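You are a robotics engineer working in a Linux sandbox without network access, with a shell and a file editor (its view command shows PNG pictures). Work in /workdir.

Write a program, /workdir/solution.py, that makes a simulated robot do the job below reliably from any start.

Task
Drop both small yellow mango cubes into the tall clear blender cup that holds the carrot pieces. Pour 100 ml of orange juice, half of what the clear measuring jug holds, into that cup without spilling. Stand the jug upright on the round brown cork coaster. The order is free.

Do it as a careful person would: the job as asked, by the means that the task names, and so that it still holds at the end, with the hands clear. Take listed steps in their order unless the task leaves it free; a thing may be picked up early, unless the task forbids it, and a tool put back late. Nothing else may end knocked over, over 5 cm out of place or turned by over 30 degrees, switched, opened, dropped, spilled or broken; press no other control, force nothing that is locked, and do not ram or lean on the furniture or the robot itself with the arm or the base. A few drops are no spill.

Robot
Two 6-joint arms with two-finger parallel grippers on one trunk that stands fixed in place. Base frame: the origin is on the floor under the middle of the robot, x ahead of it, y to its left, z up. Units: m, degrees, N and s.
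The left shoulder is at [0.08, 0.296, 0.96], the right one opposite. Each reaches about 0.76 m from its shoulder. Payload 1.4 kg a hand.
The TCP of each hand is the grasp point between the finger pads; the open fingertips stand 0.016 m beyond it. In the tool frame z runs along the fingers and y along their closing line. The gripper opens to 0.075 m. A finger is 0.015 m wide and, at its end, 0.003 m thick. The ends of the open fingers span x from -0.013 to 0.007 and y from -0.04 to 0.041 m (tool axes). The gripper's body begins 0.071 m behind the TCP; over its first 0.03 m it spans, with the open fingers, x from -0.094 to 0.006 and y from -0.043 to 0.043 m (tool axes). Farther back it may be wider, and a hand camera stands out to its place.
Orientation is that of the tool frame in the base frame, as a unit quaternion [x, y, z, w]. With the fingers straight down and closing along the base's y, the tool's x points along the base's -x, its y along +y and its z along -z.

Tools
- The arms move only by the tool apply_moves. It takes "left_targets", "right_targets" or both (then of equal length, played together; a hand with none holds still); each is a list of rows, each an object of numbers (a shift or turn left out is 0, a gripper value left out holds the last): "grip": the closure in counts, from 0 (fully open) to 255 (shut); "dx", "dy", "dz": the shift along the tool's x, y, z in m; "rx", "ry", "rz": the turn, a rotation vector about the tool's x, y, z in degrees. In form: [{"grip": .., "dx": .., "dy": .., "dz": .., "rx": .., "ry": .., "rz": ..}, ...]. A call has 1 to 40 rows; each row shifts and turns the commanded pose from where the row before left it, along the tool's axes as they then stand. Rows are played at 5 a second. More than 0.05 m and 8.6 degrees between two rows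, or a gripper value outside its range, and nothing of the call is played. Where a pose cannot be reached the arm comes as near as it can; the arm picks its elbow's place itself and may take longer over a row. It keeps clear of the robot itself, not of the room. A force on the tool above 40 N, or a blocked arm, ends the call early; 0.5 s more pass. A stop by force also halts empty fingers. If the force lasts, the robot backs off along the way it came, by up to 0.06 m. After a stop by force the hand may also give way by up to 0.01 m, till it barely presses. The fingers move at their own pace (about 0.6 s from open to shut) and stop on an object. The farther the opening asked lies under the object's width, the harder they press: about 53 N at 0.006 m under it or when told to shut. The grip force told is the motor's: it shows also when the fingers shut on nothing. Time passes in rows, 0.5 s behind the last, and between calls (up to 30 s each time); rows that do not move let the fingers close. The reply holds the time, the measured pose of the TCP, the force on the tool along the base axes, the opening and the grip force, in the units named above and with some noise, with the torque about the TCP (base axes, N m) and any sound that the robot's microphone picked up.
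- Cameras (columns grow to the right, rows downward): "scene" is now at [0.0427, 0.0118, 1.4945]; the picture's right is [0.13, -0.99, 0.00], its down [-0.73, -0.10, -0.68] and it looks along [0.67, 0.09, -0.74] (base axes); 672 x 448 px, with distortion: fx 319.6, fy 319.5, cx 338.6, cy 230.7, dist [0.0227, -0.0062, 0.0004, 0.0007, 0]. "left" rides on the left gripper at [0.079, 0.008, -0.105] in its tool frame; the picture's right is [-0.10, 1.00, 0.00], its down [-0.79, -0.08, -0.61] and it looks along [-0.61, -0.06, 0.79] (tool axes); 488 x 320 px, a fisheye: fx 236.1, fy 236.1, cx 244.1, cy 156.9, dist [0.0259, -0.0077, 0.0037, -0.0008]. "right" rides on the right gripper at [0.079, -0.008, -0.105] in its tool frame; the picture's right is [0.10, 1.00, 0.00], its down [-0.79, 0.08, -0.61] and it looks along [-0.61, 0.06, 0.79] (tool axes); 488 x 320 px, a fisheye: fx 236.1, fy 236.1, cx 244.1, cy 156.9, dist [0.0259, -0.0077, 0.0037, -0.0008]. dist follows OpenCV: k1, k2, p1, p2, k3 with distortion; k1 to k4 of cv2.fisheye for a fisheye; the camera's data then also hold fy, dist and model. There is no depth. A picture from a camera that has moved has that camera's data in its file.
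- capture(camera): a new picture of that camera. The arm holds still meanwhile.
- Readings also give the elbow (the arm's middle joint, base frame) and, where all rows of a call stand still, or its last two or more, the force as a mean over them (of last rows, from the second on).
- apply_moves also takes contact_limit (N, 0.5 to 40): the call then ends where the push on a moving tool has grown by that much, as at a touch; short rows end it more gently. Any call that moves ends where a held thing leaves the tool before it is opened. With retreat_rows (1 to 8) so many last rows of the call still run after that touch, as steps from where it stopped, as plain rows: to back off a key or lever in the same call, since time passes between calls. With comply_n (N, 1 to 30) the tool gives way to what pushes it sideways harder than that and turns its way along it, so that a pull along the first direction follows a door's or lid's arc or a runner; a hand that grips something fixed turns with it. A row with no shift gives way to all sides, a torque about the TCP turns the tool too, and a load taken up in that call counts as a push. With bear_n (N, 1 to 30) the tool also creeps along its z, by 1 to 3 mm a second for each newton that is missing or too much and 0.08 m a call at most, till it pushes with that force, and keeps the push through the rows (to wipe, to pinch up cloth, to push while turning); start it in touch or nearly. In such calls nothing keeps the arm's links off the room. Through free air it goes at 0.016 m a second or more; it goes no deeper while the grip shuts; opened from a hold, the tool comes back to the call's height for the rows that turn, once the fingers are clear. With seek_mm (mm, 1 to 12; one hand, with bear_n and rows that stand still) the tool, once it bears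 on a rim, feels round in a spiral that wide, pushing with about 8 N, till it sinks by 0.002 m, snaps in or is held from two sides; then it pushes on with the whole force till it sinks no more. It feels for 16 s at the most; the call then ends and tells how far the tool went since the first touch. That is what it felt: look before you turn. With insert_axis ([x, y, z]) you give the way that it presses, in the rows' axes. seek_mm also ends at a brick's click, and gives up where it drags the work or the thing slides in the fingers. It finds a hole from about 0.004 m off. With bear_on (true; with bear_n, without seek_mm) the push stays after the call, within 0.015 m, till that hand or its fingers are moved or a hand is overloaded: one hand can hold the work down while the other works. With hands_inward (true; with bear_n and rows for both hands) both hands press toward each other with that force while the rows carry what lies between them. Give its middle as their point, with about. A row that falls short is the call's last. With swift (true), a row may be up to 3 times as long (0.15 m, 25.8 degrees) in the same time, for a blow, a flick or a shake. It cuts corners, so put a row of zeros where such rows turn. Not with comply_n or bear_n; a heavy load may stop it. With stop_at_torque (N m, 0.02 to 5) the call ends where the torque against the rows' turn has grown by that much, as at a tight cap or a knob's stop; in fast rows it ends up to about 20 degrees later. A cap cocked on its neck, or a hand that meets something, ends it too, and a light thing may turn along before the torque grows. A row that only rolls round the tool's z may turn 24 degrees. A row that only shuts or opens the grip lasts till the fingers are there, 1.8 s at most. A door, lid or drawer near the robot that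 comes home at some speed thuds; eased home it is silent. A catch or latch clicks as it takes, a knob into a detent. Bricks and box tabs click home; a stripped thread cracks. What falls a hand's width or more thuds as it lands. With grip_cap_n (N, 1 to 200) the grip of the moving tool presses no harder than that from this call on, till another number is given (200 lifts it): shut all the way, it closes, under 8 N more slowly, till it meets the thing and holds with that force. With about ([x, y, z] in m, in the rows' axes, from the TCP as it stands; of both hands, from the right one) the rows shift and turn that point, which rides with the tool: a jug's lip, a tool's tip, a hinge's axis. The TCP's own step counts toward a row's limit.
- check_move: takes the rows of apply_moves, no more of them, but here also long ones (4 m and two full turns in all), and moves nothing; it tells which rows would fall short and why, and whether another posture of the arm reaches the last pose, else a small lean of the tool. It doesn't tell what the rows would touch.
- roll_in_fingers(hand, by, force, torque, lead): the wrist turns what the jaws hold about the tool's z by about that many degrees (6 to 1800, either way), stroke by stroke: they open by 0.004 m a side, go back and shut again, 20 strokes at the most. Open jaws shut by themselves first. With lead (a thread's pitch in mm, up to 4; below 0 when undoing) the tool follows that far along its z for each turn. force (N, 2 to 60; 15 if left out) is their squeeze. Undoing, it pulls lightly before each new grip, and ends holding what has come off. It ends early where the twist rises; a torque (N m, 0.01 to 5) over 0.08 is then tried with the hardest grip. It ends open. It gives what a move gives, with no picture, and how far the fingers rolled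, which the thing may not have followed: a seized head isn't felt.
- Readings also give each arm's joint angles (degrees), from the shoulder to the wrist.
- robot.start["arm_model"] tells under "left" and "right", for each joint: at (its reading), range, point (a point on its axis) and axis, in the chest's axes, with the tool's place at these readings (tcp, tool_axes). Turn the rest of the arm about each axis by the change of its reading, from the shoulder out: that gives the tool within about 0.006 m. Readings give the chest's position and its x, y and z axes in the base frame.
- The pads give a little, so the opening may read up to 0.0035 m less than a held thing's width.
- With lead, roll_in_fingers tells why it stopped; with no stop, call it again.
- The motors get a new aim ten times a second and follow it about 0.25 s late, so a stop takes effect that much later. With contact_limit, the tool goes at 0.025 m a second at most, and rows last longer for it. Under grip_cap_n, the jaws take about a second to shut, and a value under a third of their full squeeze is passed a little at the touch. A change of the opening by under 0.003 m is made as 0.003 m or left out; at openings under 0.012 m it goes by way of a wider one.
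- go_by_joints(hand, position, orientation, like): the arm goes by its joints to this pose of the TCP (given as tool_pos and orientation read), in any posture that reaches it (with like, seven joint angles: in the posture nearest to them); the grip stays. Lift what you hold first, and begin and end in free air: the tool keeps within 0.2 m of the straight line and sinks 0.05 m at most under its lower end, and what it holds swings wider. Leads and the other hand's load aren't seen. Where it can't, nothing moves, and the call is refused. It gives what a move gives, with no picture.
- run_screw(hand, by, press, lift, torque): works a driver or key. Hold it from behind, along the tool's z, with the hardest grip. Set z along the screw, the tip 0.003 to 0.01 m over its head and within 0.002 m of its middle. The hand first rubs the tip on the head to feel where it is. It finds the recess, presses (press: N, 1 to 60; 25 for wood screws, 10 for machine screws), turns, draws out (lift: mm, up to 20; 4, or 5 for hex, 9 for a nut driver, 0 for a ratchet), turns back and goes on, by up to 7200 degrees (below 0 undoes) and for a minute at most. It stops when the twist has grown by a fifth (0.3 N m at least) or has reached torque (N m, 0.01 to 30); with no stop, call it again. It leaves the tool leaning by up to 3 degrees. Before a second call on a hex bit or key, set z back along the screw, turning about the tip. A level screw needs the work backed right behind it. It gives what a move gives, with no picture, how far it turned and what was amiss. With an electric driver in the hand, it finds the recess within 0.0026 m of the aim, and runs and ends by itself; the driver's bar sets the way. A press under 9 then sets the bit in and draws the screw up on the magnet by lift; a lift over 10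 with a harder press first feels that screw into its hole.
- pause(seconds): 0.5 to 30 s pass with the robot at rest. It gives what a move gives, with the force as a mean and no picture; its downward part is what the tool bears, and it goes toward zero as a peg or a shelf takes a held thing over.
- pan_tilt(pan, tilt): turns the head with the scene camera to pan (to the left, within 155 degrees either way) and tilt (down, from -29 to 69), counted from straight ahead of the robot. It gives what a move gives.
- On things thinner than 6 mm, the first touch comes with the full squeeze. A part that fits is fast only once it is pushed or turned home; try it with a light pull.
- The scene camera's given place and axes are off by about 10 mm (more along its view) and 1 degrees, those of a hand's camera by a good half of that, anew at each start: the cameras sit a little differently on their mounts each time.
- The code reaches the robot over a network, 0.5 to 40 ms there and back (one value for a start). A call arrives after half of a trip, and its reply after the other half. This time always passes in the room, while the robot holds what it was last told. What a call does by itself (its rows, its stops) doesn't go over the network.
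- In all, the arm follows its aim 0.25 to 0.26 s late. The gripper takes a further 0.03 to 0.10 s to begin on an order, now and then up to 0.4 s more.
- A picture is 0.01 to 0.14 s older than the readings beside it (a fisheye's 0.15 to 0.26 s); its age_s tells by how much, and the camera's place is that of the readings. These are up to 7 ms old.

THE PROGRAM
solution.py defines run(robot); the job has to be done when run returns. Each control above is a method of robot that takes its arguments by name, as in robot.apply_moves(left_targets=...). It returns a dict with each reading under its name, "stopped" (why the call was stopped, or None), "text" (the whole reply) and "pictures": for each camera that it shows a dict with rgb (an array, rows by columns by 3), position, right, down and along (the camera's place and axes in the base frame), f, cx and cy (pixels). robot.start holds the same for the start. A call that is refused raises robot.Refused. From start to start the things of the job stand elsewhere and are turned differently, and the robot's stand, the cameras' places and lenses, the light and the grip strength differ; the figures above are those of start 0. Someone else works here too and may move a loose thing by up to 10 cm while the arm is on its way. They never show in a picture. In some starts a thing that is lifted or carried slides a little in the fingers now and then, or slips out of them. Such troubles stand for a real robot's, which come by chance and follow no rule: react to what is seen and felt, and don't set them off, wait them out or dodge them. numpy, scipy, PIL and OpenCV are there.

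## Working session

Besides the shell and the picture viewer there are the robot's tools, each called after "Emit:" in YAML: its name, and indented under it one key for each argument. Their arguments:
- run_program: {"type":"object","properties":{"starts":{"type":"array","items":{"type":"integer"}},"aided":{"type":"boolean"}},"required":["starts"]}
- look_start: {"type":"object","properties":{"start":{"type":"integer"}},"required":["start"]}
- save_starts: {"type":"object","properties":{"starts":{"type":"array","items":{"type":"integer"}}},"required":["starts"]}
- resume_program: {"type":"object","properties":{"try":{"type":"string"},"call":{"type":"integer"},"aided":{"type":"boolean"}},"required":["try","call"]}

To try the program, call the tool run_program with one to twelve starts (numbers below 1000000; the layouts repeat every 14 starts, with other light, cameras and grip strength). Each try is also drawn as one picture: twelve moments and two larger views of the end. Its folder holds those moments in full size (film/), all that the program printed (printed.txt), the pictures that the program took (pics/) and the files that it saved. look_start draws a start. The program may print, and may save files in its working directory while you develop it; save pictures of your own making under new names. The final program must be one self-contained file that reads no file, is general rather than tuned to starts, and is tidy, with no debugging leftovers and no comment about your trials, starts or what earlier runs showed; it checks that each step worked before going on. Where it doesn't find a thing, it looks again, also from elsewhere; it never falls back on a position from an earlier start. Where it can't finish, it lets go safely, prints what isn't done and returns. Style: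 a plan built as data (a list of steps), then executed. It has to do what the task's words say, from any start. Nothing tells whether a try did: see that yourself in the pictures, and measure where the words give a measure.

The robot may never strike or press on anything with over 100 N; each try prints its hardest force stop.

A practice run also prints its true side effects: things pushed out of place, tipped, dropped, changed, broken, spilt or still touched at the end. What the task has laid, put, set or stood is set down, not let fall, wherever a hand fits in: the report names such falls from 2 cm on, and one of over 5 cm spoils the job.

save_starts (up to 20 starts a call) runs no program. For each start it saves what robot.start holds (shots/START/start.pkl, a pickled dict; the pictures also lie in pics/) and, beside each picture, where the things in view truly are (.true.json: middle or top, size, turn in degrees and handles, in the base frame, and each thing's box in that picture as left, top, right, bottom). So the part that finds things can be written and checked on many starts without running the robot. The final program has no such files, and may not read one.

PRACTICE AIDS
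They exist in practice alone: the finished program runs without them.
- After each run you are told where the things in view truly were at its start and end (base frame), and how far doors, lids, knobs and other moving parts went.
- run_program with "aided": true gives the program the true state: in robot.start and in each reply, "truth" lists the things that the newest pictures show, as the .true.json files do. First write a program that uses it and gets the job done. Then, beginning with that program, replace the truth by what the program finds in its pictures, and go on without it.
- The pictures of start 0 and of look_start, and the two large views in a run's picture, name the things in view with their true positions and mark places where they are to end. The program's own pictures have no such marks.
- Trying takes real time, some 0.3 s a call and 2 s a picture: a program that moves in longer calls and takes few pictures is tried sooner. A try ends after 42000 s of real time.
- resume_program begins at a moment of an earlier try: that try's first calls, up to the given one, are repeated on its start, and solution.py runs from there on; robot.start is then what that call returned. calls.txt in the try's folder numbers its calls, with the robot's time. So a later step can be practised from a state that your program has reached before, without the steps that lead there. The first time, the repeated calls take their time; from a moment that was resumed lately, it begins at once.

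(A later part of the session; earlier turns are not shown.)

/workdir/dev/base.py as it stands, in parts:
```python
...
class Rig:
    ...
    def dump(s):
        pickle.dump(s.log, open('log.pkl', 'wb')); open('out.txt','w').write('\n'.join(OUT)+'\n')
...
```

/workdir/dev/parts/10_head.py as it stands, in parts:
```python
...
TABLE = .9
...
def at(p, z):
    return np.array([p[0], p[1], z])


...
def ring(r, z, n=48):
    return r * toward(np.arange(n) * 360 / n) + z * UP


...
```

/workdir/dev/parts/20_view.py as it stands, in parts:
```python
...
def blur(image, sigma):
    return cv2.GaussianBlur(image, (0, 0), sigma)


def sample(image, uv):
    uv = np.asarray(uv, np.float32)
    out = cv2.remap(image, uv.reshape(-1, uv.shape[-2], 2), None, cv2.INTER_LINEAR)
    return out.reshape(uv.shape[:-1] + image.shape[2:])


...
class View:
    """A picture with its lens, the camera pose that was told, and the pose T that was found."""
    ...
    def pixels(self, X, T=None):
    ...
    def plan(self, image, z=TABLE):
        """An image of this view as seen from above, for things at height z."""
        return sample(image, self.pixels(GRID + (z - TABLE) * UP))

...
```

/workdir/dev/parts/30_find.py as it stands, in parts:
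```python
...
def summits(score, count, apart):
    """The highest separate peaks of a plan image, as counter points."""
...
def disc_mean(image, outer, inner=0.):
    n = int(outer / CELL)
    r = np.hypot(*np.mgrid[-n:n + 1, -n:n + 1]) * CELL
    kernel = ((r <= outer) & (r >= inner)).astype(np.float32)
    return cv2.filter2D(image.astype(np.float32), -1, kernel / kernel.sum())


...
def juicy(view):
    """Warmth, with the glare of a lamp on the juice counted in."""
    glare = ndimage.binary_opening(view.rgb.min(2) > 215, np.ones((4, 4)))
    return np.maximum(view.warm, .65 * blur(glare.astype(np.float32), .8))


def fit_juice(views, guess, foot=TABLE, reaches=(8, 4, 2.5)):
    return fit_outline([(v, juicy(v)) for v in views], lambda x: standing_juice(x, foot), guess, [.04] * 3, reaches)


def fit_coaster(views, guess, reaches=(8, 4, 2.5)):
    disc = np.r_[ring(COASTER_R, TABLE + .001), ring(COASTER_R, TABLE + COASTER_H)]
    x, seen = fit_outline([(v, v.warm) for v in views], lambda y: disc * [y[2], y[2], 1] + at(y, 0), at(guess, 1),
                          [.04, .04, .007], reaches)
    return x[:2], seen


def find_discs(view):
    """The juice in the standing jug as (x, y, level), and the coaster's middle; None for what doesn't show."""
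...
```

Emit:
run_program:
  starts: [51,52,53,54,55,56,57]

```text
start 51: the program ran to its end; ended at 237 s after 142 calls; force stops 0; side effects: none; picture: runs/048_start51/film.png
truly, at the start (base frame, m): mango piece middle [0.623, -0.106, 0.933], turned -149.0 degrees; blender cup middle [0.53, -0.001, 0.995], turned -90.0 degrees; mango piece middle [0.63, -0.307, 0.932], turned 130.0 degrees; measuring jug middle [0.554, 0.173, 0.972], turned 39.0 degrees; coaster middle [0.407, -0.174, 0.903], turned -161.0 degrees; top island utensil unit drawer middle [0.552, 0.33, 0.78], slid to 0.0 (shut 0.0, open 0.475); carrot piece middle [0.521, 0.004, 0.938], turned -39.0 degrees; carrot piece middle [0.548, 0.01, 0.964], turned 22.0 degrees; carrot piece middle [0.523, -0.007, 0.961], turned -5.0 degrees; carrot piece middle [0.523, -0.014, 0.985], turned 64.0 degrees; carrot piece middle [0.522, -0.001, 0.915], turned 5.0 degrees; carrot piece middle [0.542, -0.016, 0.941], turned 12.0 degrees; mango middle [0.729, 0.352, 0.926], turned -21.0 degrees
truly, at the end (base frame, m): blender cup middle [0.53, -0.001, 0.995], turned -90.0 degrees; measuring jug middle [0.422, -0.178, 0.978], turned -9.0 degrees; coaster middle [0.407, -0.174, 0.903], turned -161.0 degrees
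truly, parts that move: top island utensil unit drawer slides from 0 (shut) to 475 (open) mm: 0 at the start, 0 to 0 on the way, 0 at the end; peeler swivel turns from -30 (shut) to 30 (open) degrees: 18.7 at the start, 18.7 to 18.7 on the way, 18.7 at the end
Cubes dropped: 2. Juice poured, as seen in the jug: 100 ml.

start 52: the program ran to its end; ended at 328 s after 208 calls; force stops 0; side effects: none; picture: runs/048_start52/film.png
truly, at the start (base frame, m): mango piece middle [0.609, -0.257, 0.933], turned 88.0 degrees; blender cup middle [0.53, -0.001, 0.995], turned -90.0 degrees; mango piece middle [0.648, -0.314, 0.932], turned -28.0 degrees; measuring jug middle [0.463, 0.274, 0.972], turned -126.0 degrees; coaster middle [0.46, -0.232, 0.903], turned 105.0 degrees; top island utensil unit drawer middle [0.552, 0.33, 0.78], slid to 0.0 (shut 0.0, open 0.475); mango middle [0.729, 0.352, 0.926], turned -21.0 degrees
truly, at the end (base frame, m): blender cup middle [0.53, -0.001, 0.995], turned -90.0 degrees; measuring jug middle [0.461, -0.217, 0.978], turned 77.0 degrees; coaster middle [0.46, -0.232, 0.903], turned 105.0 degrees
truly, parts that move: top island utensil unit drawer slides from 0 (shut) to 475 (open) mm: 0 at the start, 0 to 0 on the way, 0 at the end; second island utensil unit drawer slides from 0 (shut) to 475 (open) mm: 0 at the start, 0 to 0 on the way, 0 at the end
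Trying to drop both mango cubes into the blender cup: the fingers did not get the mango cube.
Cubes dropped: 2. Juice poured, as seen in the jug: 97 ml.

start 53: the program ran to its end; ended at 239 s after 145 calls; force stops 0; side effects: none; picture: runs/048_start53/film.png
truly, at the start (base frame, m): mango piece middle [0.594, -0.187, 0.933], turned 10.0 degrees; blender cup middle [0.53, -0.001, 0.995], turned -90.0 degrees; mango piece middle [0.657, -0.282, 0.932], turned -167.0 degrees; measuring jug middle [0.418, 0.196, 0.972], turned 142.0 degrees; coaster middle [0.499, -0.257, 0.903], turned 80.0 degrees; top island utensil unit drawer middle [0.552, 0.33, 0.78], slid to 0.0 (shut 0.0, open 0.475); carrot piece middle [0.521, 0.004, 0.938], turned -39.0 degrees; carrot piece middle [0.548, 0.01, 0.964], turned 22.0 degrees; carrot piece middle [0.523, -0.007, 0.961], turned -5.0 degrees; carrot piece middle [0.523, -0.014, 0.985], turned 64.0 degrees; carrot piece middle [0.522, -0.001, 0.915], turned 5.0 degrees; carrot piece middle [0.544, 0.003, 0.914], turned 5.0 degrees; carrot piece middle [0.542, -0.016, 0.941], turned 12.0 degrees; mango middle [0.729, 0.352, 0.926], turned -21.0 degrees
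truly, at the end (base frame, m): blender cup middle [0.53, -0.001, 0.995], turned -90.0 degrees; measuring jug middle [0.506, -0.245, 0.978], turned 72.0 degrees; coaster middle [0.499, -0.257, 0.903], turned 80.0 degrees
truly, parts that move: top island utensil unit drawer slides from 0 (shut) to 475 (open) mm: 0 at the start, 0 to 0 on the way, 0 at the end; peeler swivel turns from -30 (shut) to 30 (open) degrees: 18.7 at the start, 18.7 to 18.7 on the way, 18.7 at the end
Cubes dropped: 2. Juice poured, as seen in the jug: 100 ml.

start 54: the program ran to its end; ended at 346 s after 214 calls; force stops 0; side effects: none; picture: runs/048_start54/film.png
truly, at the start (base frame, m): mango piece middle [0.644, -0.175, 0.933], turned 59.0 degrees; blender cup middle [0.58, 0.049, 0.995], turned -90.0 degrees; mango piece middle [0.717, -0.244, 0.932], turned 142.0 degrees; measuring jug middle [0.618, 0.231, 0.972], turned 108.0 degrees; coaster middle [0.428, 0.021, 0.903], turned 15.0 degrees; top island utensil unit drawer middle [0.602, 0.38, 0.78], slid to 0.0 (shut 0.0, open 0.475); carrot piece middle [0.571, 0.054, 0.938], turned -39.0 degrees; carrot piece middle [0.572, 0.049, 0.915], turned 5.0 degrees; carrot piece middle [0.573, 0.043, 0.961], turned -5.0 degrees; carrot piece middle [0.594, 0.053, 0.914], turned 5.0 degrees; carrot piece middle [0.598, 0.06, 0.964], turned 22.0 degrees; right island crockery cupboard door middle [0.404, -0.319, 0.511], turned to 0.0 degrees (shut 0.0, open 108.0); carrot piece middle [0.573, 0.036, 0.985], turned 64.0 degrees; carrot piece middle [0.592, 0.034, 0.941], turned 12.0 degrees; second island utensil unit drawer middle [0.602, 0.38, 0.636], slid to 0.0 (shut 0.0, open 0.475)
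truly, at the end (base frame, m): blender cup middle [0.579, 0.049, 0.995], turned -90.0 degrees; measuring jug middle [0.429, 0.042, 0.978], turned 106.0 degrees; coaster middle [0.428, 0.021, 0.903], turned 15.0 degrees
truly, parts that move: top island utensil unit drawer slides from 0 (shut) to 475 (open) mm: 0 at the start, 0 to 0 on the way, 0 at the end; right island crockery cupboard door turns from 0 (shut) to 108 (open) degrees: 0 at the start, 0 to 0 on the way, 0 at the end; second island utensil unit drawer slides from 0 (shut) to 475 (open) mm: 0 at the start, 0 to 0 on the way, 0 at the end
Cubes dropped: 2. Juice poured, as seen in the jug: 107 ml.

start 55: the program ran to its end; ended at 292 s after 181 calls; force stops 0; side effects: none; picture: runs/048_start55/film.png
truly, at the start (base frame, m): mango piece middle [0.673, -0.261, 0.933], turned -83.0 degrees; blender cup middle [0.58, -0.001, 0.995], turned -90.0 degrees; mango piece middle [0.734, -0.292, 0.932], turned 176.0 degrees; measuring jug middle [0.562, 0.225, 0.972], turned 79.0 degrees; coaster middle [0.521, -0.199, 0.903], turned -78.0 degrees; top island utensil unit drawer middle [0.602, 0.33, 0.78], slid to 0.0 (shut 0.0, open 0.475); second island utensil unit drawer middle [0.602, 0.33, 0.636], slid to 0.0 (shut 0.0, open 0.475); right island crockery cupboard door middle [0.404, -0.369, 0.511], turned to 0.0 degrees (shut 0.0, open 108.0); carrot piece middle [0.571, 0.004, 0.938], turned -39.0 degrees; carrot piece middle [0.572, -0.001, 0.915], turned 5.0 degrees; carrot piece middle [0.573, -0.007, 0.961], turned -5.0 degrees; carrot piece middle [0.573, -0.014, 0.985], turned 64.0 degrees; carrot piece middle [0.592, -0.016, 0.941], turned 12.0 degrees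; carrot piece middle [0.594, 0.003, 0.914], turned 5.0 degrees; carrot piece middle [0.598, 0.01, 0.964], turned 22.0 degrees
truly, at the end (base frame, m): blender cup middle [0.58, -0.001, 0.995], turned -90.0 degrees; measuring jug middle [0.527, -0.182, 0.978], turned 79.0 degrees; coaster middle [0.521, -0.199, 0.903], turned -78.0 degrees
truly, parts that move: top island utensil unit drawer slides from 0 (shut) to 475 (open) mm: 0 at the start, 0 to 0 on the way, 0 at the end; second island utensil unit drawer slides from 0 (shut) to 475 (open) mm: 0 at the start, 0 to 0 on the way, 0 at the end; right island crockery cupboard door turns from 0 (shut) to 108 (open) degrees: 0 at the start, 0 to 0 on the way, 0 at the end
Cubes dropped: 2. Juice poured, as seen in the jug: 100 ml.

start 56: the program ran to its end; ended at 294 s after 182 calls; force stops 0; side effects: none; picture: runs/048_start56/film.png
truly, at the start (base frame, m): mango piece middle [0.627, -0.159, 0.933], turned 178.0 degrees; blender cup middle [0.53, -0.001, 0.995], turned -90.0 degrees; mango piece middle [0.593, -0.296, 0.932], turned 89.0 degrees; measuring jug middle [0.436, 0.229, 0.972], turned 75.0 degrees; coaster middle [0.411, -0.034, 0.903], turned 107.0 degrees; top island utensil unit drawer middle [0.552, 0.33, 0.78], slid to 0.0 (shut 0.0, open 0.475)
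truly, at the end (base frame, m): blender cup middle [0.53, -0.001, 0.995], turned -90.0 degrees; measuring jug middle [0.41, -0.02, 0.978], turned 87.0 degrees; coaster middle [0.411, -0.034, 0.903], turned 107.0 degrees
truly, parts that move: top island utensil unit drawer slides from 0 (shut) to 475 (open) mm: 0 at the start, 0 to 0 on the way, 0 at the end; second island utensil unit drawer slides from 0 (shut) to 475 (open) mm: 0 at the start, 0 to 0 on the way, 0 at the end
Cubes dropped: 2. Juice poured, as seen in the jug: 97 ml.

start 57: the program ran to its end; ended at 252 s after 157 calls; force stops 0; side effects: none; picture: runs/048_start57/film.png
truly, at the start (base frame, m): mango piece middle [0.606, -0.175, 0.933], turned 140.0 degrees; blender cup middle [0.53, -0.051, 0.995], turned -90.0 degrees; mango piece middle [0.655, -0.339, 0.932], turned 11.0 degrees; measuring jug middle [0.523, 0.139, 0.972], turned -130.0 degrees; coaster middle [0.412, -0.193, 0.903], turned 45.0 degrees; top island utensil unit drawer middle [0.552, 0.28, 0.78], slid to 0.0 (shut 0.0, open 0.475); carrot piece middle [0.521, -0.046, 0.938], turned -39.0 degrees; carrot piece middle [0.523, -0.057, 0.961], turned -5.0 degrees; carrot piece middle [0.548, -0.04, 0.964], turned 22.0 degrees; carrot piece middle [0.523, -0.064, 0.985], turned 64.0 degrees; carrot piece middle [0.522, -0.051, 0.915], turned 5.0 degrees; carrot piece middle [0.542, -0.066, 0.941], turned 12.0 degrees; mango middle [0.729, 0.302, 0.926], turned -21.0 degrees
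truly, at the end (base frame, m): blender cup middle [0.53, -0.051, 0.995], turned -90.0 degrees; measuring jug middle [0.388, -0.193, 0.978], turned -145.0 degrees; coaster middle [0.414, -0.195, 0.903], turned 46.0 degrees
truly, parts that move: top island utensil unit drawer slides from 0 (shut) to 475 (open) mm: 0 at the start, 0 to 0 on the way, 0 at the end
Cubes dropped: 2. Juice poured, as seen in the jug: 107 ml.
```

```bash
cd /workdir/dev && python verify.py '048_*' && grep -n "save(\|imwrite" verify.py; sed -n '/    def stand_jug/,/    def tip(/p' parts/50_job.py | head -60
```

```text
048_start51 cup level 58.0 mm -> about 105 ml
048_start52 cup level 54.9 mm -> about 101 ml
048_start53 cup level 54.5 mm -> about 101 ml
048_start54 cup level 59.5 mm -> about 106 ml
048_start55 cup level 59.4 mm -> about 106 ml
048_start56 cup level 58.4 mm -> about 105 ml
048_start57 cup level 58.4 mm -> about 105 ml
21:save(cv2.resize(tile(rows,2),None,fx=.85,fy=.85,interpolation=cv2.INTER_AREA),'z')
    def stand_jug(self, arm, stand):
        """Set down the jug that hangs over a stand, and let go."""
        self.see_held_jug(arm)
        for _ in range(3):
            arm.settle(shifted(stand, .014 * UP) @ inv(arm.jug))
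            if self.see_held_jug(arm) < .005:
                break
        arm.settle(shifted(stand, .005 * UP) @ inv(arm.jug))
        down = shifted(stand, -.001 * UP) @ inv(arm.jug)
        with suppress(Trouble):
            arm.follow([down], .003)
        arm.load, arm.trim = 0., np.zeros(6)
        with suppress(Trouble):
            arm.follow([down], .006, 1.5)
        arm.grip(.036)
        arm.jug = None
        self.foot, self.handle, self.juice = stand[2, 3], bearing(stand[:3, 0]), at(stand[:3, 3], self.juice[2])
        arm.follow([shifted(down, .05 * UP)], .012)

    def take_jug(self, pour):
        """Pick the jug up by a hold that serves for pouring, or for reaching the coaster; restand it as need be."""
        for _ in range(4):
            self.survey()
            if self.coaster is None:
                self.check_coaster()
            self.inspect_jug()
            arm, grasp, pours, stand = self.plan_lifts(pour)
            self.lift_jug(arm, grasp)
            if pours or not pour:
                return arm
            arm.carry(shifted(stand, HOVER))
            self.stand_jug(arm, stand)
        raise Trouble('no hold on the jug serves')

    def put_jug_away(self):
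        """Take the jug to the coaster, or to a place on the counter from which the next lift gets it there."""
        arm = self.holder() or self.take_jug(False)
        for _ in range(3):
            stand = self.plan_lifts(False, arm)[3]
            arm.carry(shifted(stand, HOVER))
            if stand[2, 3] == TABLE or self.check_coaster():
                return self.stand_jug(arm, stand)
        raise Trouble('the coaster keeps moving')

    def jug_is_on_coaster(self):
        if self.holder():
            return False
        self.survey()
        return self.coaster is not None and norm(self.juice[:2] - self.coaster) < .016

    # ------------------------------------------------------------ pouring

    def tip(self, arm, tilt, turn, rest=0):
```

Emit:
run_program:
  starts: [58,59,60,61,62,63,64]

```text
start 58: the program ran to its end; ended at 304 s after 192 calls; force stops 0; side effects: none; picture: runs/049_start58/film.png
truly, at the start (base frame, m): mango piece middle [0.603, -0.109, 0.933], turned 162.0 degrees; blender cup middle [0.53, -0.001, 0.995], turned -90.0 degrees; mango piece middle [0.652, -0.312, 0.932], turned 12.0 degrees; measuring jug middle [0.511, 0.273, 0.972], turned 75.0 degrees; coaster middle [0.355, -0.218, 0.903], turned 92.0 degrees; top island utensil unit drawer middle [0.552, 0.33, 0.78], slid to 0.0 (shut 0.0, open 0.475); carrot piece middle [0.521, 0.004, 0.938], turned -39.0 degrees; carrot piece middle [0.548, 0.01, 0.964], turned 22.0 degrees; carrot piece middle [0.523, -0.007, 0.961], turned -5.0 degrees; carrot piece middle [0.523, -0.014, 0.985], turned 64.0 degrees; carrot piece middle [0.522, -0.001, 0.915], turned 5.0 degrees; carrot piece middle [0.544, 0.003, 0.914], turned 5.0 degrees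; carrot piece middle [0.542, -0.016, 0.941], turned 12.0 degrees; mango middle [0.729, 0.352, 0.926], turned -21.0 degrees
truly, at the end (base frame, m): blender cup middle [0.53, -0.001, 0.995], turned -90.0 degrees; measuring jug middle [0.361, -0.201, 0.978], turned 87.0 degrees; coaster middle [0.355, -0.218, 0.903], turned 92.0 degrees
truly, parts that move: top island utensil unit drawer slides from 0 (shut) to 475 (open) mm: 0 at the start, 0 to 0 on the way, 0 at the end; peeler swivel turns from -30 (shut) to 30 (open) degrees: 18.7 at the start, 18.7 to 18.7 on the way, 18.7 at the end; second island utensil unit drawer slides from 0 (shut) to 475 (open) mm: 0 at the start, 0 to 0 on the way, 0 at the end
Cubes dropped: 2. Juice poured, as seen in the jug: 104 ml.

start 59: the program ran to its end; ended at 297 s after 182 calls; force stops 0; side effects: none; picture: runs/049_start59/film.png
truly, at the start (base frame, m): mango piece middle [0.603, -0.217, 0.933], turned 136.0 degrees; blender cup middle [0.53, -0.051, 0.995], turned -90.0 degrees; mango piece middle [0.614, -0.34, 0.932], turned 119.0 degrees; measuring jug middle [0.428, 0.115, 0.972], turned -114.0 degrees; coaster middle [0.5, -0.231, 0.903], turned 102.0 degrees; top island utensil unit drawer middle [0.552, 0.28, 0.78], slid to 0.0 (shut 0.0, open 0.475); carrot piece middle [0.521, -0.046, 0.938], turned -39.0 degrees; carrot piece middle [0.548, -0.04, 0.964], turned 22.0 degrees; carrot piece middle [0.523, -0.057, 0.961], turned -5.0 degrees; carrot piece middle [0.523, -0.064, 0.985], turned 64.0 degrees; carrot piece middle [0.522, -0.051, 0.915], turned 5.0 degrees; mango middle [0.729, 0.302, 0.926], turned -21.0 degrees; carrot piece middle [0.544, -0.047,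 0.914], turned 5.0 degrees; carrot piece middle [0.542, -0.066, 0.941], turned 12.0 degrees
truly, at the end (base frame, m): blender cup middle [0.53, -0.051, 0.995], turned -90.0 degrees; measuring jug middle [0.508, -0.214, 0.978], turned 80.0 degrees; coaster middle [0.5, -0.231, 0.903], turned 102.0 degrees
truly, parts that move: top island utensil unit drawer slides from 0 (shut) to 475 (open) mm: 0 at the start, 0 to 0 on the way, 0 at the end
Cubes dropped: 2. Juice poured, as seen in the jug: 100 ml.

start 60: the program ran to its end; ended at 260 s after 161 calls; force stops 0; side effects: none; picture: runs/049_start60/film.png
truly, at the start (base frame, m): mango piece middle [0.615, -0.049, 0.933], turned -33.0 degrees; blender cup middle [0.53, 0.099, 0.995], turned -90.0 degrees; mango piece middle [0.685, -0.208, 0.932], turned -95.0 degrees; measuring jug middle [0.587, 0.267, 0.972], turned 89.0 degrees; coaster middle [0.453, -0.196, 0.903], turned -85.0 degrees; carrot piece middle [0.521, 0.104, 0.938], turned -39.0 degrees; carrot piece middle [0.523, 0.086, 0.985], turned 64.0 degrees; carrot piece middle [0.523, 0.093, 0.961], turned -5.0 degrees; carrot piece middle [0.548, 0.11, 0.964], turned 22.0 degrees; carrot piece middle [0.522, 0.099, 0.915], turned 5.0 degrees; carrot piece middle [0.544, 0.103, 0.914], turned 5.0 degrees; carrot piece middle [0.542, 0.084, 0.941], turned 12.0 degrees; top island utensil unit drawer middle [0.552, 0.43, 0.78], slid to 0.0 (shut 0.0, open 0.475)
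truly, at the end (base frame, m): blender cup middle [0.53, 0.099, 0.995], turned -90.0 degrees; measuring jug middle [0.471, -0.192, 0.978], turned 7.0 degrees; coaster middle [0.453, -0.196, 0.903], turned -86.0 degrees
truly, parts that move: top island utensil unit drawer slides from 0 (shut) to 475 (open) mm: 0 at the start, 0 to 0 on the way, 0 at the end; second island utensil unit drawer slides from 0 (shut) to 475 (open) mm: 0 at the start, 0 to 0 on the way, 0 at the end
Cubes dropped: 2. Juice poured, as seen in the jug: 101 ml.

start 61: the program ran to its end; ended at 310 s after 191 calls; force stops 0; side effects: none; picture: runs/049_start61/film.png
truly, at the start (base frame, m): mango piece middle [0.641, -0.088, 0.933], turned 91.0 degrees; blender cup middle [0.58, 0.049, 0.995], turned -90.0 degrees; mango piece middle [0.643, -0.229, 0.932], turned 65.0 degrees; measuring jug middle [0.522, 0.27, 0.972], turned 25.0 degrees; coaster middle [0.476, -0.132, 0.903], turned 34.0 degrees; top island utensil unit drawer middle [0.602, 0.38, 0.78], slid to 0.0 (shut 0.0, open 0.475); right island crockery cupboard door middle [0.404, -0.319, 0.511], turned to 0.0 degrees (shut 0.0, open 108.0); second island utensil unit drawer middle [0.602, 0.38, 0.636], slid to 0.0 (shut 0.0, open 0.475); carrot piece middle [0.571, 0.054, 0.938], turned -39.0 degrees; carrot piece middle [0.572, 0.049, 0.915], turned 5.0 degrees; carrot piece middle [0.594, 0.053, 0.914], turned 5.0 degrees; carrot piece middle [0.573, 0.043, 0.961], turned -5.0 degrees; carrot piece middle [0.573, 0.036, 0.985], turned 64.0 degrees; carrot piece middle [0.598, 0.06, 0.964], turned 22.0 degrees; carrot piece middle [0.592, 0.034, 0.941], turned 12.0 degrees
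truly, at the end (base frame, m): blender cup middle [0.58, 0.049, 0.995], turned -90.0 degrees; measuring jug middle [0.473, -0.151, 0.978], turned -105.0 degrees; coaster middle [0.476, -0.132, 0.903], turned 34.0 degrees
truly, parts that move: top island utensil unit drawer slides from 0 (shut) to 475 (open) mm: 0 at the start, 0 to 0 on the way, 0 at the end; right island crockery cupboard door turns from 0 (shut) to 108 (open) degrees: 0 at the start, 0 to 0 on the way, 0 at the end; second island utensil unit drawer slides from 0 (shut) to 475 (open) mm: 0 at the start, 0 to 0 on the way, 0 at the end
Cubes dropped: 2. Juice poured, as seen in the jug: 107 ml.

start 62: the program ran to its end; ended at 426 s after 278 calls; force stops 0; side effects: none; picture: runs/049_start62/film.png
truly, at the start (base frame, m): mango piece middle [0.612, -0.049, 0.933], turned 147.0 degrees; blender cup middle [0.53, 0.099, 0.995], turned -90.0 degrees; mango piece middle [0.684, -0.195, 0.932], turned 35.0 degrees; measuring jug middle [0.542, 0.299, 0.972], turned 62.0 degrees; coaster middle [0.416, 0.085, 0.903], turned -9.0 degrees; carrot piece middle [0.521, 0.104, 0.938], turned -39.0 degrees; carrot piece middle [0.523, 0.086, 0.985], turned 64.0 degrees; carrot piece middle [0.523, 0.093, 0.961], turned -5.0 degrees; carrot piece middle [0.548, 0.11, 0.964], turned 22.0 degrees; carrot piece middle [0.522, 0.099, 0.915], turned 5.0 degrees; carrot piece middle [0.544, 0.103, 0.914], turned 5.0 degrees; carrot piece middle [0.542, 0.084, 0.941], turned 12.0 degrees; top island utensil unit drawer middle [0.552, 0.43, 0.78], slid to 0.0 (shut 0.0, open 0.475)
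truly, at the end (base frame, m): blender cup middle [0.53, 0.099, 0.995], turned -90.0 degrees; measuring jug middle [0.42, 0.063, 0.978], turned -89.0 degrees; coaster middle [0.416, 0.085, 0.903], turned -9.0 degrees
truly, parts that move: top island utensil unit drawer slides from 0 (shut) to 475 (open) mm: 0 at the start, 0 to 0 on the way, 0 at the end; second island utensil unit drawer slides from 0 (shut) to 475 (open) mm: 0 at the start, 0 to 0 on the way, 0 at the end
Trying to stand the jug on the coaster: the jug is no longer where it was.
Trying to stand the jug on the coaster: the jug is no longer where it was.
Trying to stand the jug on the coaster: the jug is no longer where it was.
Trying to stand the jug on the coaster: the jug is no longer where it was.
Trying to stand the jug on the coaster: the jug is no longer where it was.
Trying to stand the jug on the coaster: the jug is no longer where it was.
Not done: stand the jug on the coaster.
Cubes dropped: 2. Juice poured, as seen in the jug: 100 ml.

start 63: the program ran to its end; ended at 292 s after 170 calls; force stops 0; side effects: none; picture: runs/049_start63/film.png
truly, at the start (base frame, m): mango piece middle [0.623, 0.08, 0.933], turned 131.0 degrees; blender cup middle [0.53, 0.199, 0.995], turned -90.0 degrees; mango piece middle [0.665, -0.081, 0.932], turned 164.0 degrees; measuring jug middle [0.574, 0.391, 0.972], turned -7.0 degrees; coaster middle [0.406, 0.144, 0.903], turned 118.0 degrees; carrot piece middle [0.523, 0.186, 0.985], turned 64.0 degrees; carrot piece middle [0.523, 0.193, 0.961], turned -5.0 degrees; carrot piece middle [0.521, 0.204, 0.938], turned -39.0 degrees; carrot piece middle [0.522, 0.199, 0.915], turned 5.0 degrees; carrot piece middle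 [0.548, 0.21, 0.964], turned 22.0 degrees; carrot piece middle [0.542, 0.184, 0.941], turned 12.0 degrees; carrot piece middle [0.544, 0.203, 0.914], turned 5.0 degrees; top island storage unit drawer middle [0.552, -0.57, 0.78], slid to 0.0 (shut 0.0, open 0.475); top island utensil unit drawer middle [0.552, 0.53, 0.78], slid to 0.0 (shut 0.0, open 0.475)
truly, at the end (base frame, m): blender cup middle [0.53, 0.199, 0.995], turned -90.0 degrees; measuring jug middle [0.411, 0.125, 0.978], turned -86.0 degrees; coaster middle [0.407, 0.143, 0.903], turned 118.0 degrees; carrot piece middle [0.523, 0.186, 0.985], turned 64.0 degrees; carrot piece middle [0.521, 0.204, 0.938], turned -38.0 degrees; carrot piece middle [0.523, 0.193, 0.961], turned -6.0 degrees; carrot piece middle [0.548, 0.209, 0.964], turned 23.0 degrees
truly, parts that move: top island storage unit drawer slides from 0 (shut) to 475 (open) mm: 0 at the start, 0 to 0 on the way, 0 at the end; top island utensil unit drawer slides from 0 (shut) to 475 (open) mm: 0 at the start, 0 to 0 on the way, 0 at the end
Trying to drop both mango cubes into the blender cup: the fingers did not get the mango cube.
Cubes dropped: 2. Juice poured, as seen in the jug: 105 ml.

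start 64: the program ran to its end; ended at 297 s after 185 calls; force stops 0; side effects: none; picture: runs/049_start64/film.png
truly, at the start (base frame, m): mango piece middle [0.651, -0.158, 0.933], turned -71.0 degrees; blender cup middle [0.58, -0.051, 0.995], turned -90.0 degrees; mango piece middle [0.67, -0.295, 0.932], turned -171.0 degrees; measuring jug middle [0.591, 0.287, 0.972], turned 108.0 degrees; coaster middle [0.441, -0.302, 0.903], turned -55.0 degrees; top island utensil unit drawer middle [0.602, 0.28, 0.78], slid to 0.0 (shut 0.0, open 0.475); carrot piece middle [0.572, -0.051, 0.915], turned 5.0 degrees; carrot piece middle [0.573, -0.057, 0.961], turned -5.0 degrees; carrot piece middle [0.573, -0.064, 0.985], turned 64.0 degrees; carrot piece middle [0.571, -0.046, 0.938], turned -39.0 degrees; carrot piece middle [0.592, -0.066, 0.941], turned 12.0 degrees; carrot piece middle [0.594, -0.047, 0.914], turned 5.0 degrees; second island utensil unit drawer middle [0.602, 0.28, 0.636], slid to 0.0 (shut 0.0, open 0.475); carrot piece middle [0.598, -0.04, 0.964], turned 22.0 degrees; right island crockery cupboard door middle [0.404, -0.419, 0.511], turned to 0.0 degrees (shut 0.0, open 108.0); left island crockery cupboard door middle [0.404, -0.121, 0.511], turned to 0.0 degrees (shut 0.0, open 108.0)
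truly, at the end (base frame, m): blender cup middle [0.58, -0.051, 0.995], turned -90.0 degrees; measuring jug middle [0.446, -0.291, 0.978], turned 72.0 degrees; coaster middle [0.441, -0.302, 0.903], turned -55.0 degrees
truly, parts that move: top island utensil unit drawer slides from 0 (shut) to 475 (open) mm: 0 at the start, 0 to 0 on the way, 0 at the end; second island utensil unit drawer slides from 0 (shut) to 475 (open) mm: 0 at the start, 0 to 0 on the way, 0 at the end; right island crockery cupboard door turns from 0 (shut) to 108 (open) degrees: 0 at the start, 0 to 0 on the way, 0 at the end; left island crockery cupboard door turns from 0 (shut) to 108 (open) degrees: 0 at the start, 0 to 0 on the way, 0 at the end
Cubes dropped: 2. Juice poured, as seen in the jug: 101 ml.
```

```bash
cd /workdir/dev && grep -n "def save" -A3 common.py && python verify.py '04[89]_*' && ls ../runs/049_start62/pics | grep png | tail -62 | tr -d '\n' | sed 's/.png/ /g'
```

```text
25:def save(a,n): Image.fromarray(np.asarray(a,np.uint8)).save('/workdir/pics/'+n+'.png')
048_start51 cup level 58.0 mm -> about 105 ml
048_start52 cup level 54.9 mm -> about 101 ml
048_start53 cup level 54.5 mm -> about 101 ml
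048_start54 cup level 59.5 mm -> about 106 ml
048_start55 cup level 59.4 mm -> about 106 ml
048_start56 cup level 58.4 mm -> about 105 ml
048_start57 cup level 58.4 mm -> about 105 ml
049_start58 cup level 58.7 mm -> about 105 ml
049_start59 cup level 58.7 mm -> about 105 ml
049_start60 cup level 56.1 mm -> about 103 ml
049_start61 cup level 60.6 mm -> about 107 ml
049_start62 cup level 52.8 mm -> about 99 ml
049_start63 cup level 49.0 mm -> about 96 ml
049_start64 cup level 62.4 mm -> about 109 ml
218_left 220_left 222_left 224_left 227_scene 228_scene 229_left 230_scene 231_scene 232_left 233_scene 235_left 237_left 239_left 241_left 243_scene 244_scene 245_left 246_scene 247_scene 248_left 249_scene 251_left 253_left 255_left 257_left 259_scene 260_scene 261_left 262_scene 263_scene 264_left 265_scene 267_left 269_left 271_left 273_left 275_scene 276_scene 277_left 278_scene 279_scene 280_left 281_scene 283_left 285_left 287_left 289_left 291_scene 292_scene 293_left 294_scene 295_scene 296_left 297_scene 299_left 301_left 303_left 305_left 307_scene 308_scene 309_left 
```

View /workdir/pics/z.png

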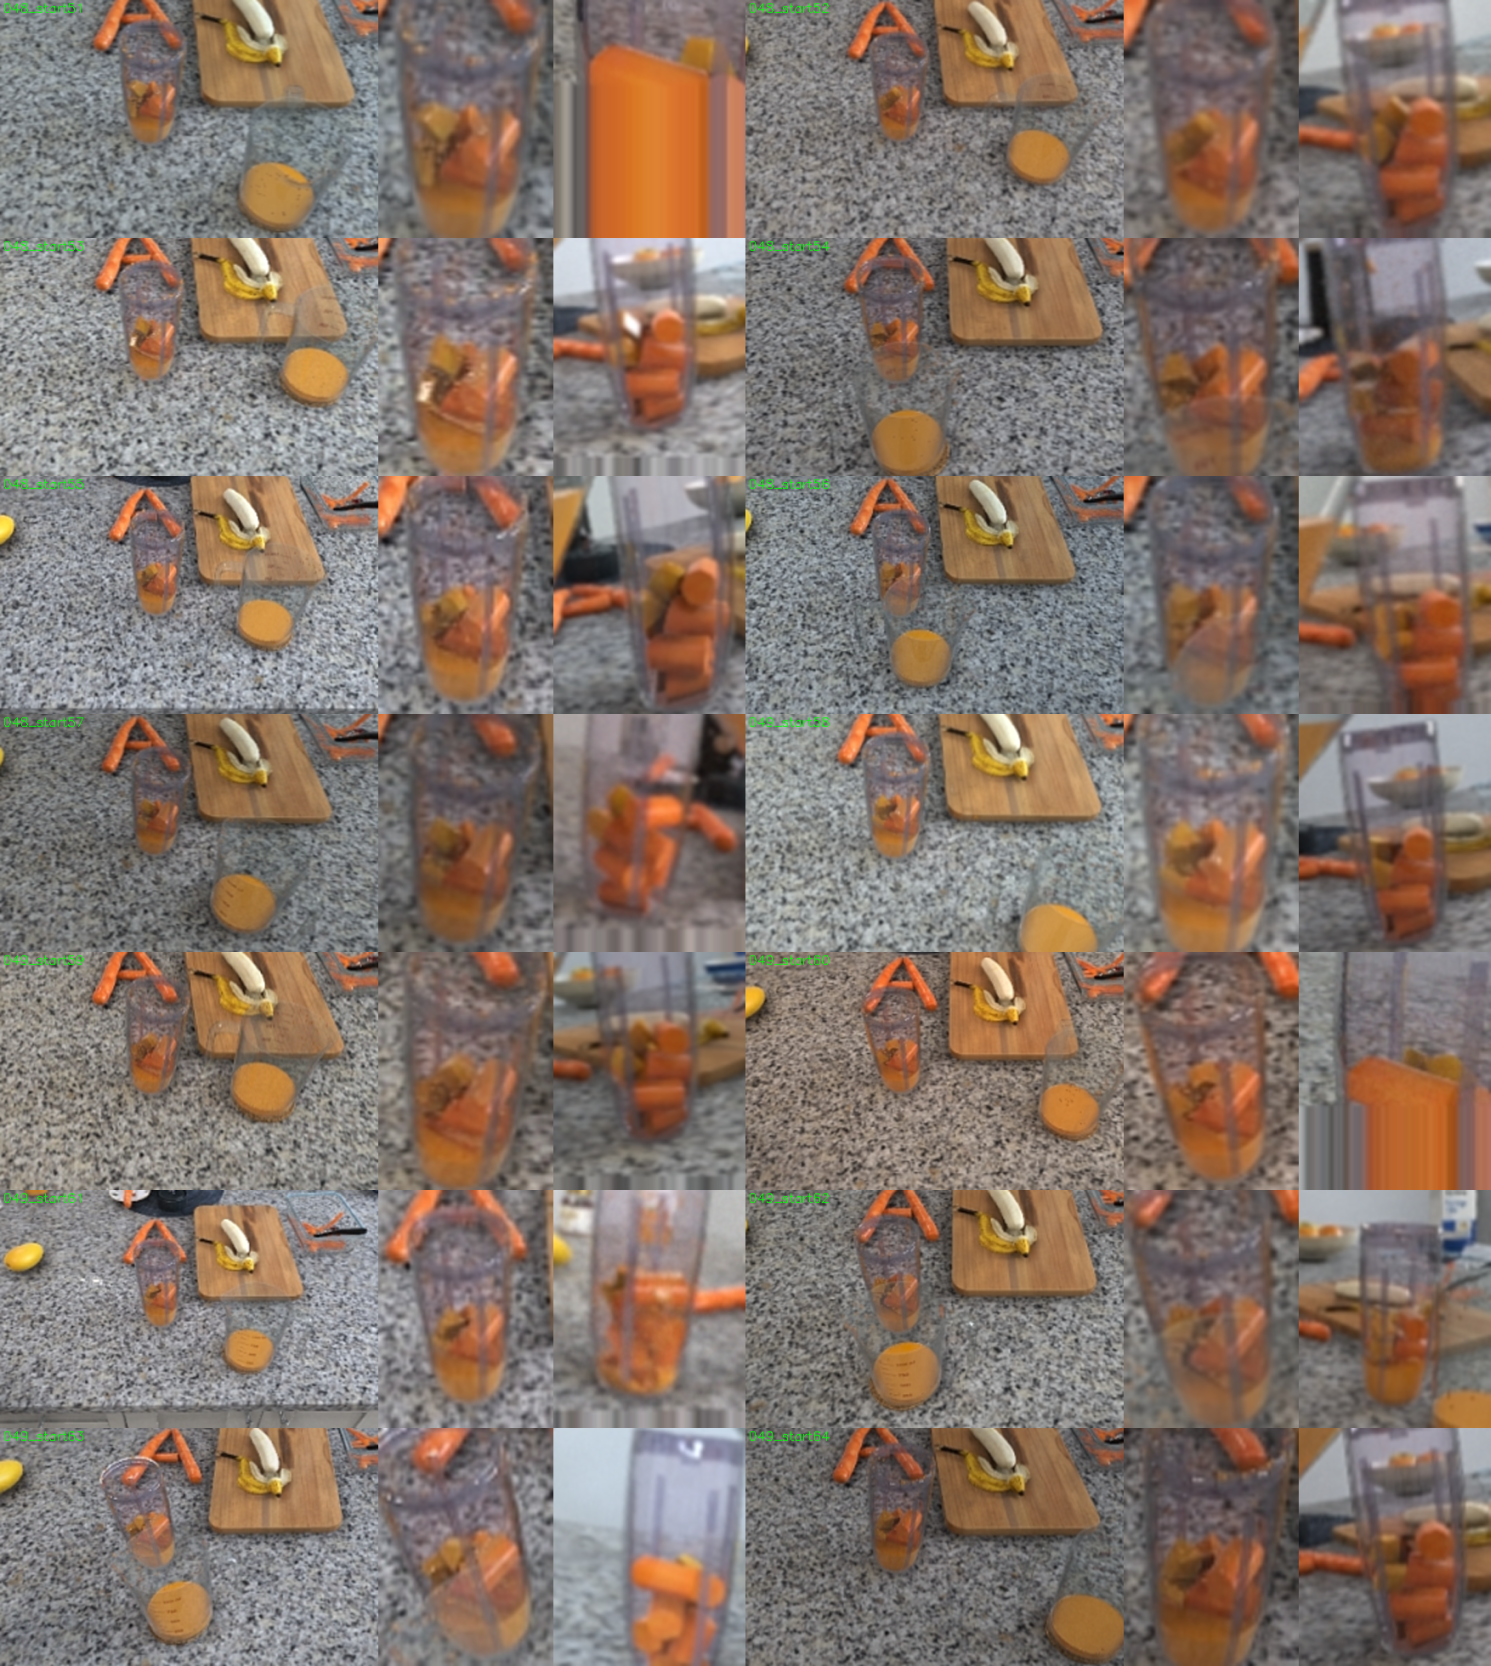

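```bash
cd /workdir && python - <<'EOF'
import cv2, numpy as np
P='runs/049_start62/pics/'
a=[cv2.imread(P+n)[::-1,::-1] for n in ('229_left.png','235_left.png')]
s=cv2.resize(cv2.imread(P+'227_scene.png')[130:350,170:505],(488,320),interpolation=cv2.INTER_CUBIC)
cv2.imwrite('dev/s62.png',np.hstack([s]+a))
EOF
```

```text
(no output)
```

View /workdir/dev/s62.png

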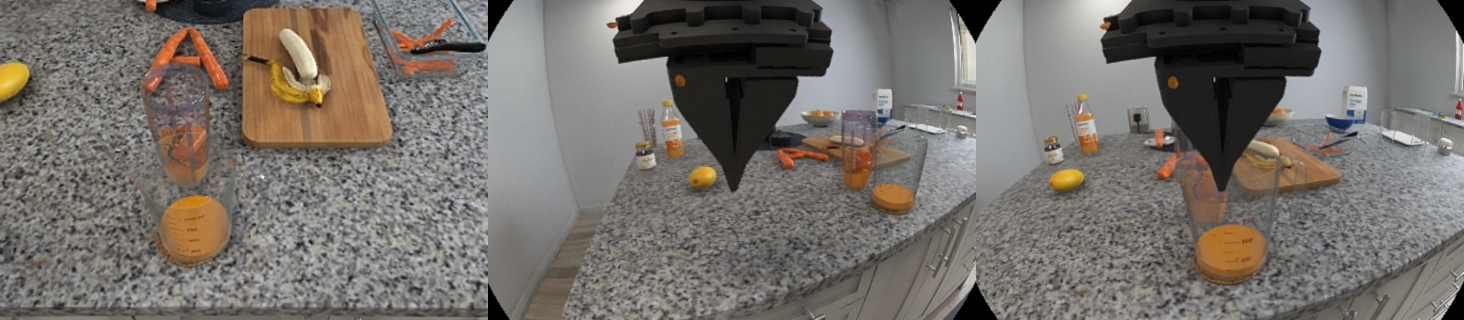

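```bash
cd /workdir/dev && cat > tdisc.py <<'EOF'
from lab import *
from PIL import Image
def load(p):
    d=json.load(open(p[:-3]+'json'));d['rgb']=np.array(Image.open(p).convert('RGB'));return View(d)
def feats(view):
    tan = view.plan(((juicy(view) > .25) & (np.abs(view.tint + .02) < .07)).astype(np.float32), TABLE + .012)
    grey = np.log(view.rgb.mean(2) + 20); red=np.log(view.rgb[...,0]+20)
    rough = np.abs(blur(grey, .6) - blur(grey, 1.8)); rr=np.abs(blur(red, .6) - blur(red, 1.8))
    out=[]
    for p in summits(disc_mean(tan, .054) - disc_mean(tan, .08, .064) - .25, 6, .07):
        inside, around = (view.pixels(np.r_[ring(r, .01), ring(r + .015, .01)] + p) for r in (.015, .085))
        roughness = np.median(sample(rough, inside)) / (np.median(sample(rough, around)) + 1e-4)
        wide=view.pixels(np.concatenate([ring(r,.01) for r in (.012,.02,.028,.036)])+p)
        r2=np.percentile(sample(rr, wide),35) / (np.percentile(sample(rr, around),35) + 1e-4)
        x,seen=fit_juice([view], at(p, .025));c,cs=fit_coaster([view],p)
        out.append(dict(p=p[:2],warm=np.percentile(sample(view.warm, inside), 60),rough=roughness,r2=r2,x=x,seen=seen,cs=cs))
    return out
if __name__=='__main__':
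    for n in ('227_scene','229_left'):
        v=load(f'/workdir/runs/049_start62/pics/{n}.png')
        print(n,find_discs(v))
        for f in feats(v): print('  ',f['p']*1000,'warm %.2f rough %.2f r2 %.2f'%(f['warm'],f['rough'],f['r2']),f['x']*1000,'seen %.2f coaster seen %.2f'%(f['seen'],f['cs']))
    rows={'jug_on':[],'first':[]}
    for run in sorted(glob.glob('/workdir/runs/0[234][0-9]_start*')):
        if run.split('/')[-1][:3] not in ('027','028','029','030','048','049'): continue
        sc=sorted(glob.glob(run+'/pics/*_scene.png'))
        if len(sc)<4: continue
        for key,p in (('jug_on',sc[-1]),('first',sc[2])):
            for f in feats(load(p)):
                if max(f['seen'],f['cs'])>.6 and f['p'][0]<.66: rows[key].append((run[-7:],f))
    pickle.dump(rows,open('discs.pkl','wb'))
    for key,sel in (('jug_on',lambda f:True),('first',lambda f:f['warm']-f['rough']>.37),('first',lambda f:f['warm']-f['rough']<=.37)):
        F=[f for _,f in rows[key] if sel(f)]
        print(key,len(F),*[f"{n} {100*np.percentile(v,[0,10,50,90,100])}" for n,v in (('warm',[f['warm'] for f in F]),('w-rough',[f['warm']-f['rough'] for f in F]),('w-r2',[f['warm']-f['r2'] for f in F]),('level',[10*f['x'][2] for f in F]))],sep='\n   ')
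EOF
python tdisc.py; sed -n '/    def inspect_jug/,/    def see_held_jug/p' parts/50_job.py
```

```text
227_scene (None, None)
   [406.  78.] warm 0.82 rough 0.26 r2 0.18 [399.6  75.3  32.3] seen 0.53 coaster seen 0.56
   [622. -42.] warm 0.65 rough 0.21 r2 0.21 [614.7 -38.7  73.4] seen 0.40 coaster seen 0.36
   [ 614. -198.] warm 0.60 rough 0.30 r2 0.24 [ 616.2 -204.1   11.9] seen 0.39 coaster seen 0.40
   [840. -36.] warm 0.65 rough 0.27 r2 0.33 [817.2 -37.3  21. ] seen 0.26 coaster seen 0.31
   [ 858. -212.] warm 0.54 rough 0.42 r2 0.36 [ 855.3 -201.9   18.6] seen 0.23 coaster seen 0.21
   [ 772. -200.] warm 0.53 rough 0.54 r2 0.58 [ 790.5 -187.1   44.5] seen 0.24 coaster seen 0.17
229_left (array([0.4, 0.1, 0. ]), None)
   [388.  96.] warm 0.88 rough 0.31 r2 0.17 [387.1 105.9  23. ] seen 0.76 coaster seen 0.46
   [ 572. -122.] warm 0.32 rough 0.47 r2 0.40 [565.8 -77.7  35.3] seen 0.34 coaster seen 0.39
   [830. -16.] warm 0.53 rough 0.34 r2 0.53 [797.2  -7.   23.5] seen 0.47 coaster seen 0.35
   [514. 116.] warm 0.86 rough 0.46 r2 0.70 [519.6 115.2  39.1] seen 0.36 coaster seen 0.35
   [ 638. -146.] warm 0.36 rough 0.92 r2 0.81 [570.  -70.8  60.2] seen 0.35 coaster seen 0.29
   [758.  10.] warm 0.58 rough 1.17 r2 0.99 [698.2  49.6  54.3] seen 0.50 coaster seen 0.38
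jug_on
   25
   warm [80.5 82.4 85.1 87.2 87.9]
   w-rough [51.7 59.6 74.1 79.5 80.1]
   w-r2 [59.4 63.1 75.1 80.5 83.1]
   level [16.6 18.7 27.8 30.7 38.8]
first
   25
   warm [76.4 79.  82.1 84.7 86.2]
   w-rough [54.  67.2 73.7 77.8 78.5]
   w-r2 [63.7 69.6 75.8 79.3 80.3]
   level [25.6 28.5 32.3 33.8 36.5]
first
   31
   warm [14.6 48.5 50.7 53.  72.6]
   w-rough [-33.  -14.4   7.3  13.6  28.5]
   w-r2 [-28.1   0.7  12.2  20.1  60.7]
   level [-9.  -7.9 13.6 16.8 24.9]
    def inspect_jug(self):
        """Look at the standing jug from nearby, till its place and the way its handle points are sure."""
        arms = sorted(self.arms, key=lambda a: norm(self.juice[:2] - a.kin.base[:2]))
        views = [self.overview()]
        for arm, back, round_by in itertools.product(arms, (.11, .03), (25, -25, 0, 50, -50)):
            heading = bearing(self.juice - arm.kin.base) + round_by
            poses = np.array([pose(aim(heading, pitch), at(self.juice, z) - (back + more) * toward(heading))
                              for z in (1.09, 1.12) for more in (0, .04) for pitch in (58, 52, 46, 40)])
            poses = poses[(arm.room(poses) > ROOM) & (self.clearance(*arm.balls(poses)) > CLEAR)]
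            if not len(poses):
                continue
            self.park(but=arm)
            arm.shut()
            arm.travel(poses[0])
            views.append(arm.look())
            juice, seen = fit_juice(views, self.juice, self.foot)
            if seen < .4 or fit_juice(views[-1:], juice, self.foot, [2.5])[1] < .25:
                raise Trouble('the jug is no longer where it was')
            handle, lead = find_handle(views, juice, self.foot)
            if len(views) > 2 and lead > .18:
                self.juice, self.handle = juice, handle
                return
        raise Trouble("the jug's handle is not to be made out")

    def see_held_jug(self, arm):
```

Emit:
save_starts:
  starts: [62]

```text
shots/62: start.pkl, pics/000_scene.true.json, pics/000_right.true.json, pics/000_left.true.json
```

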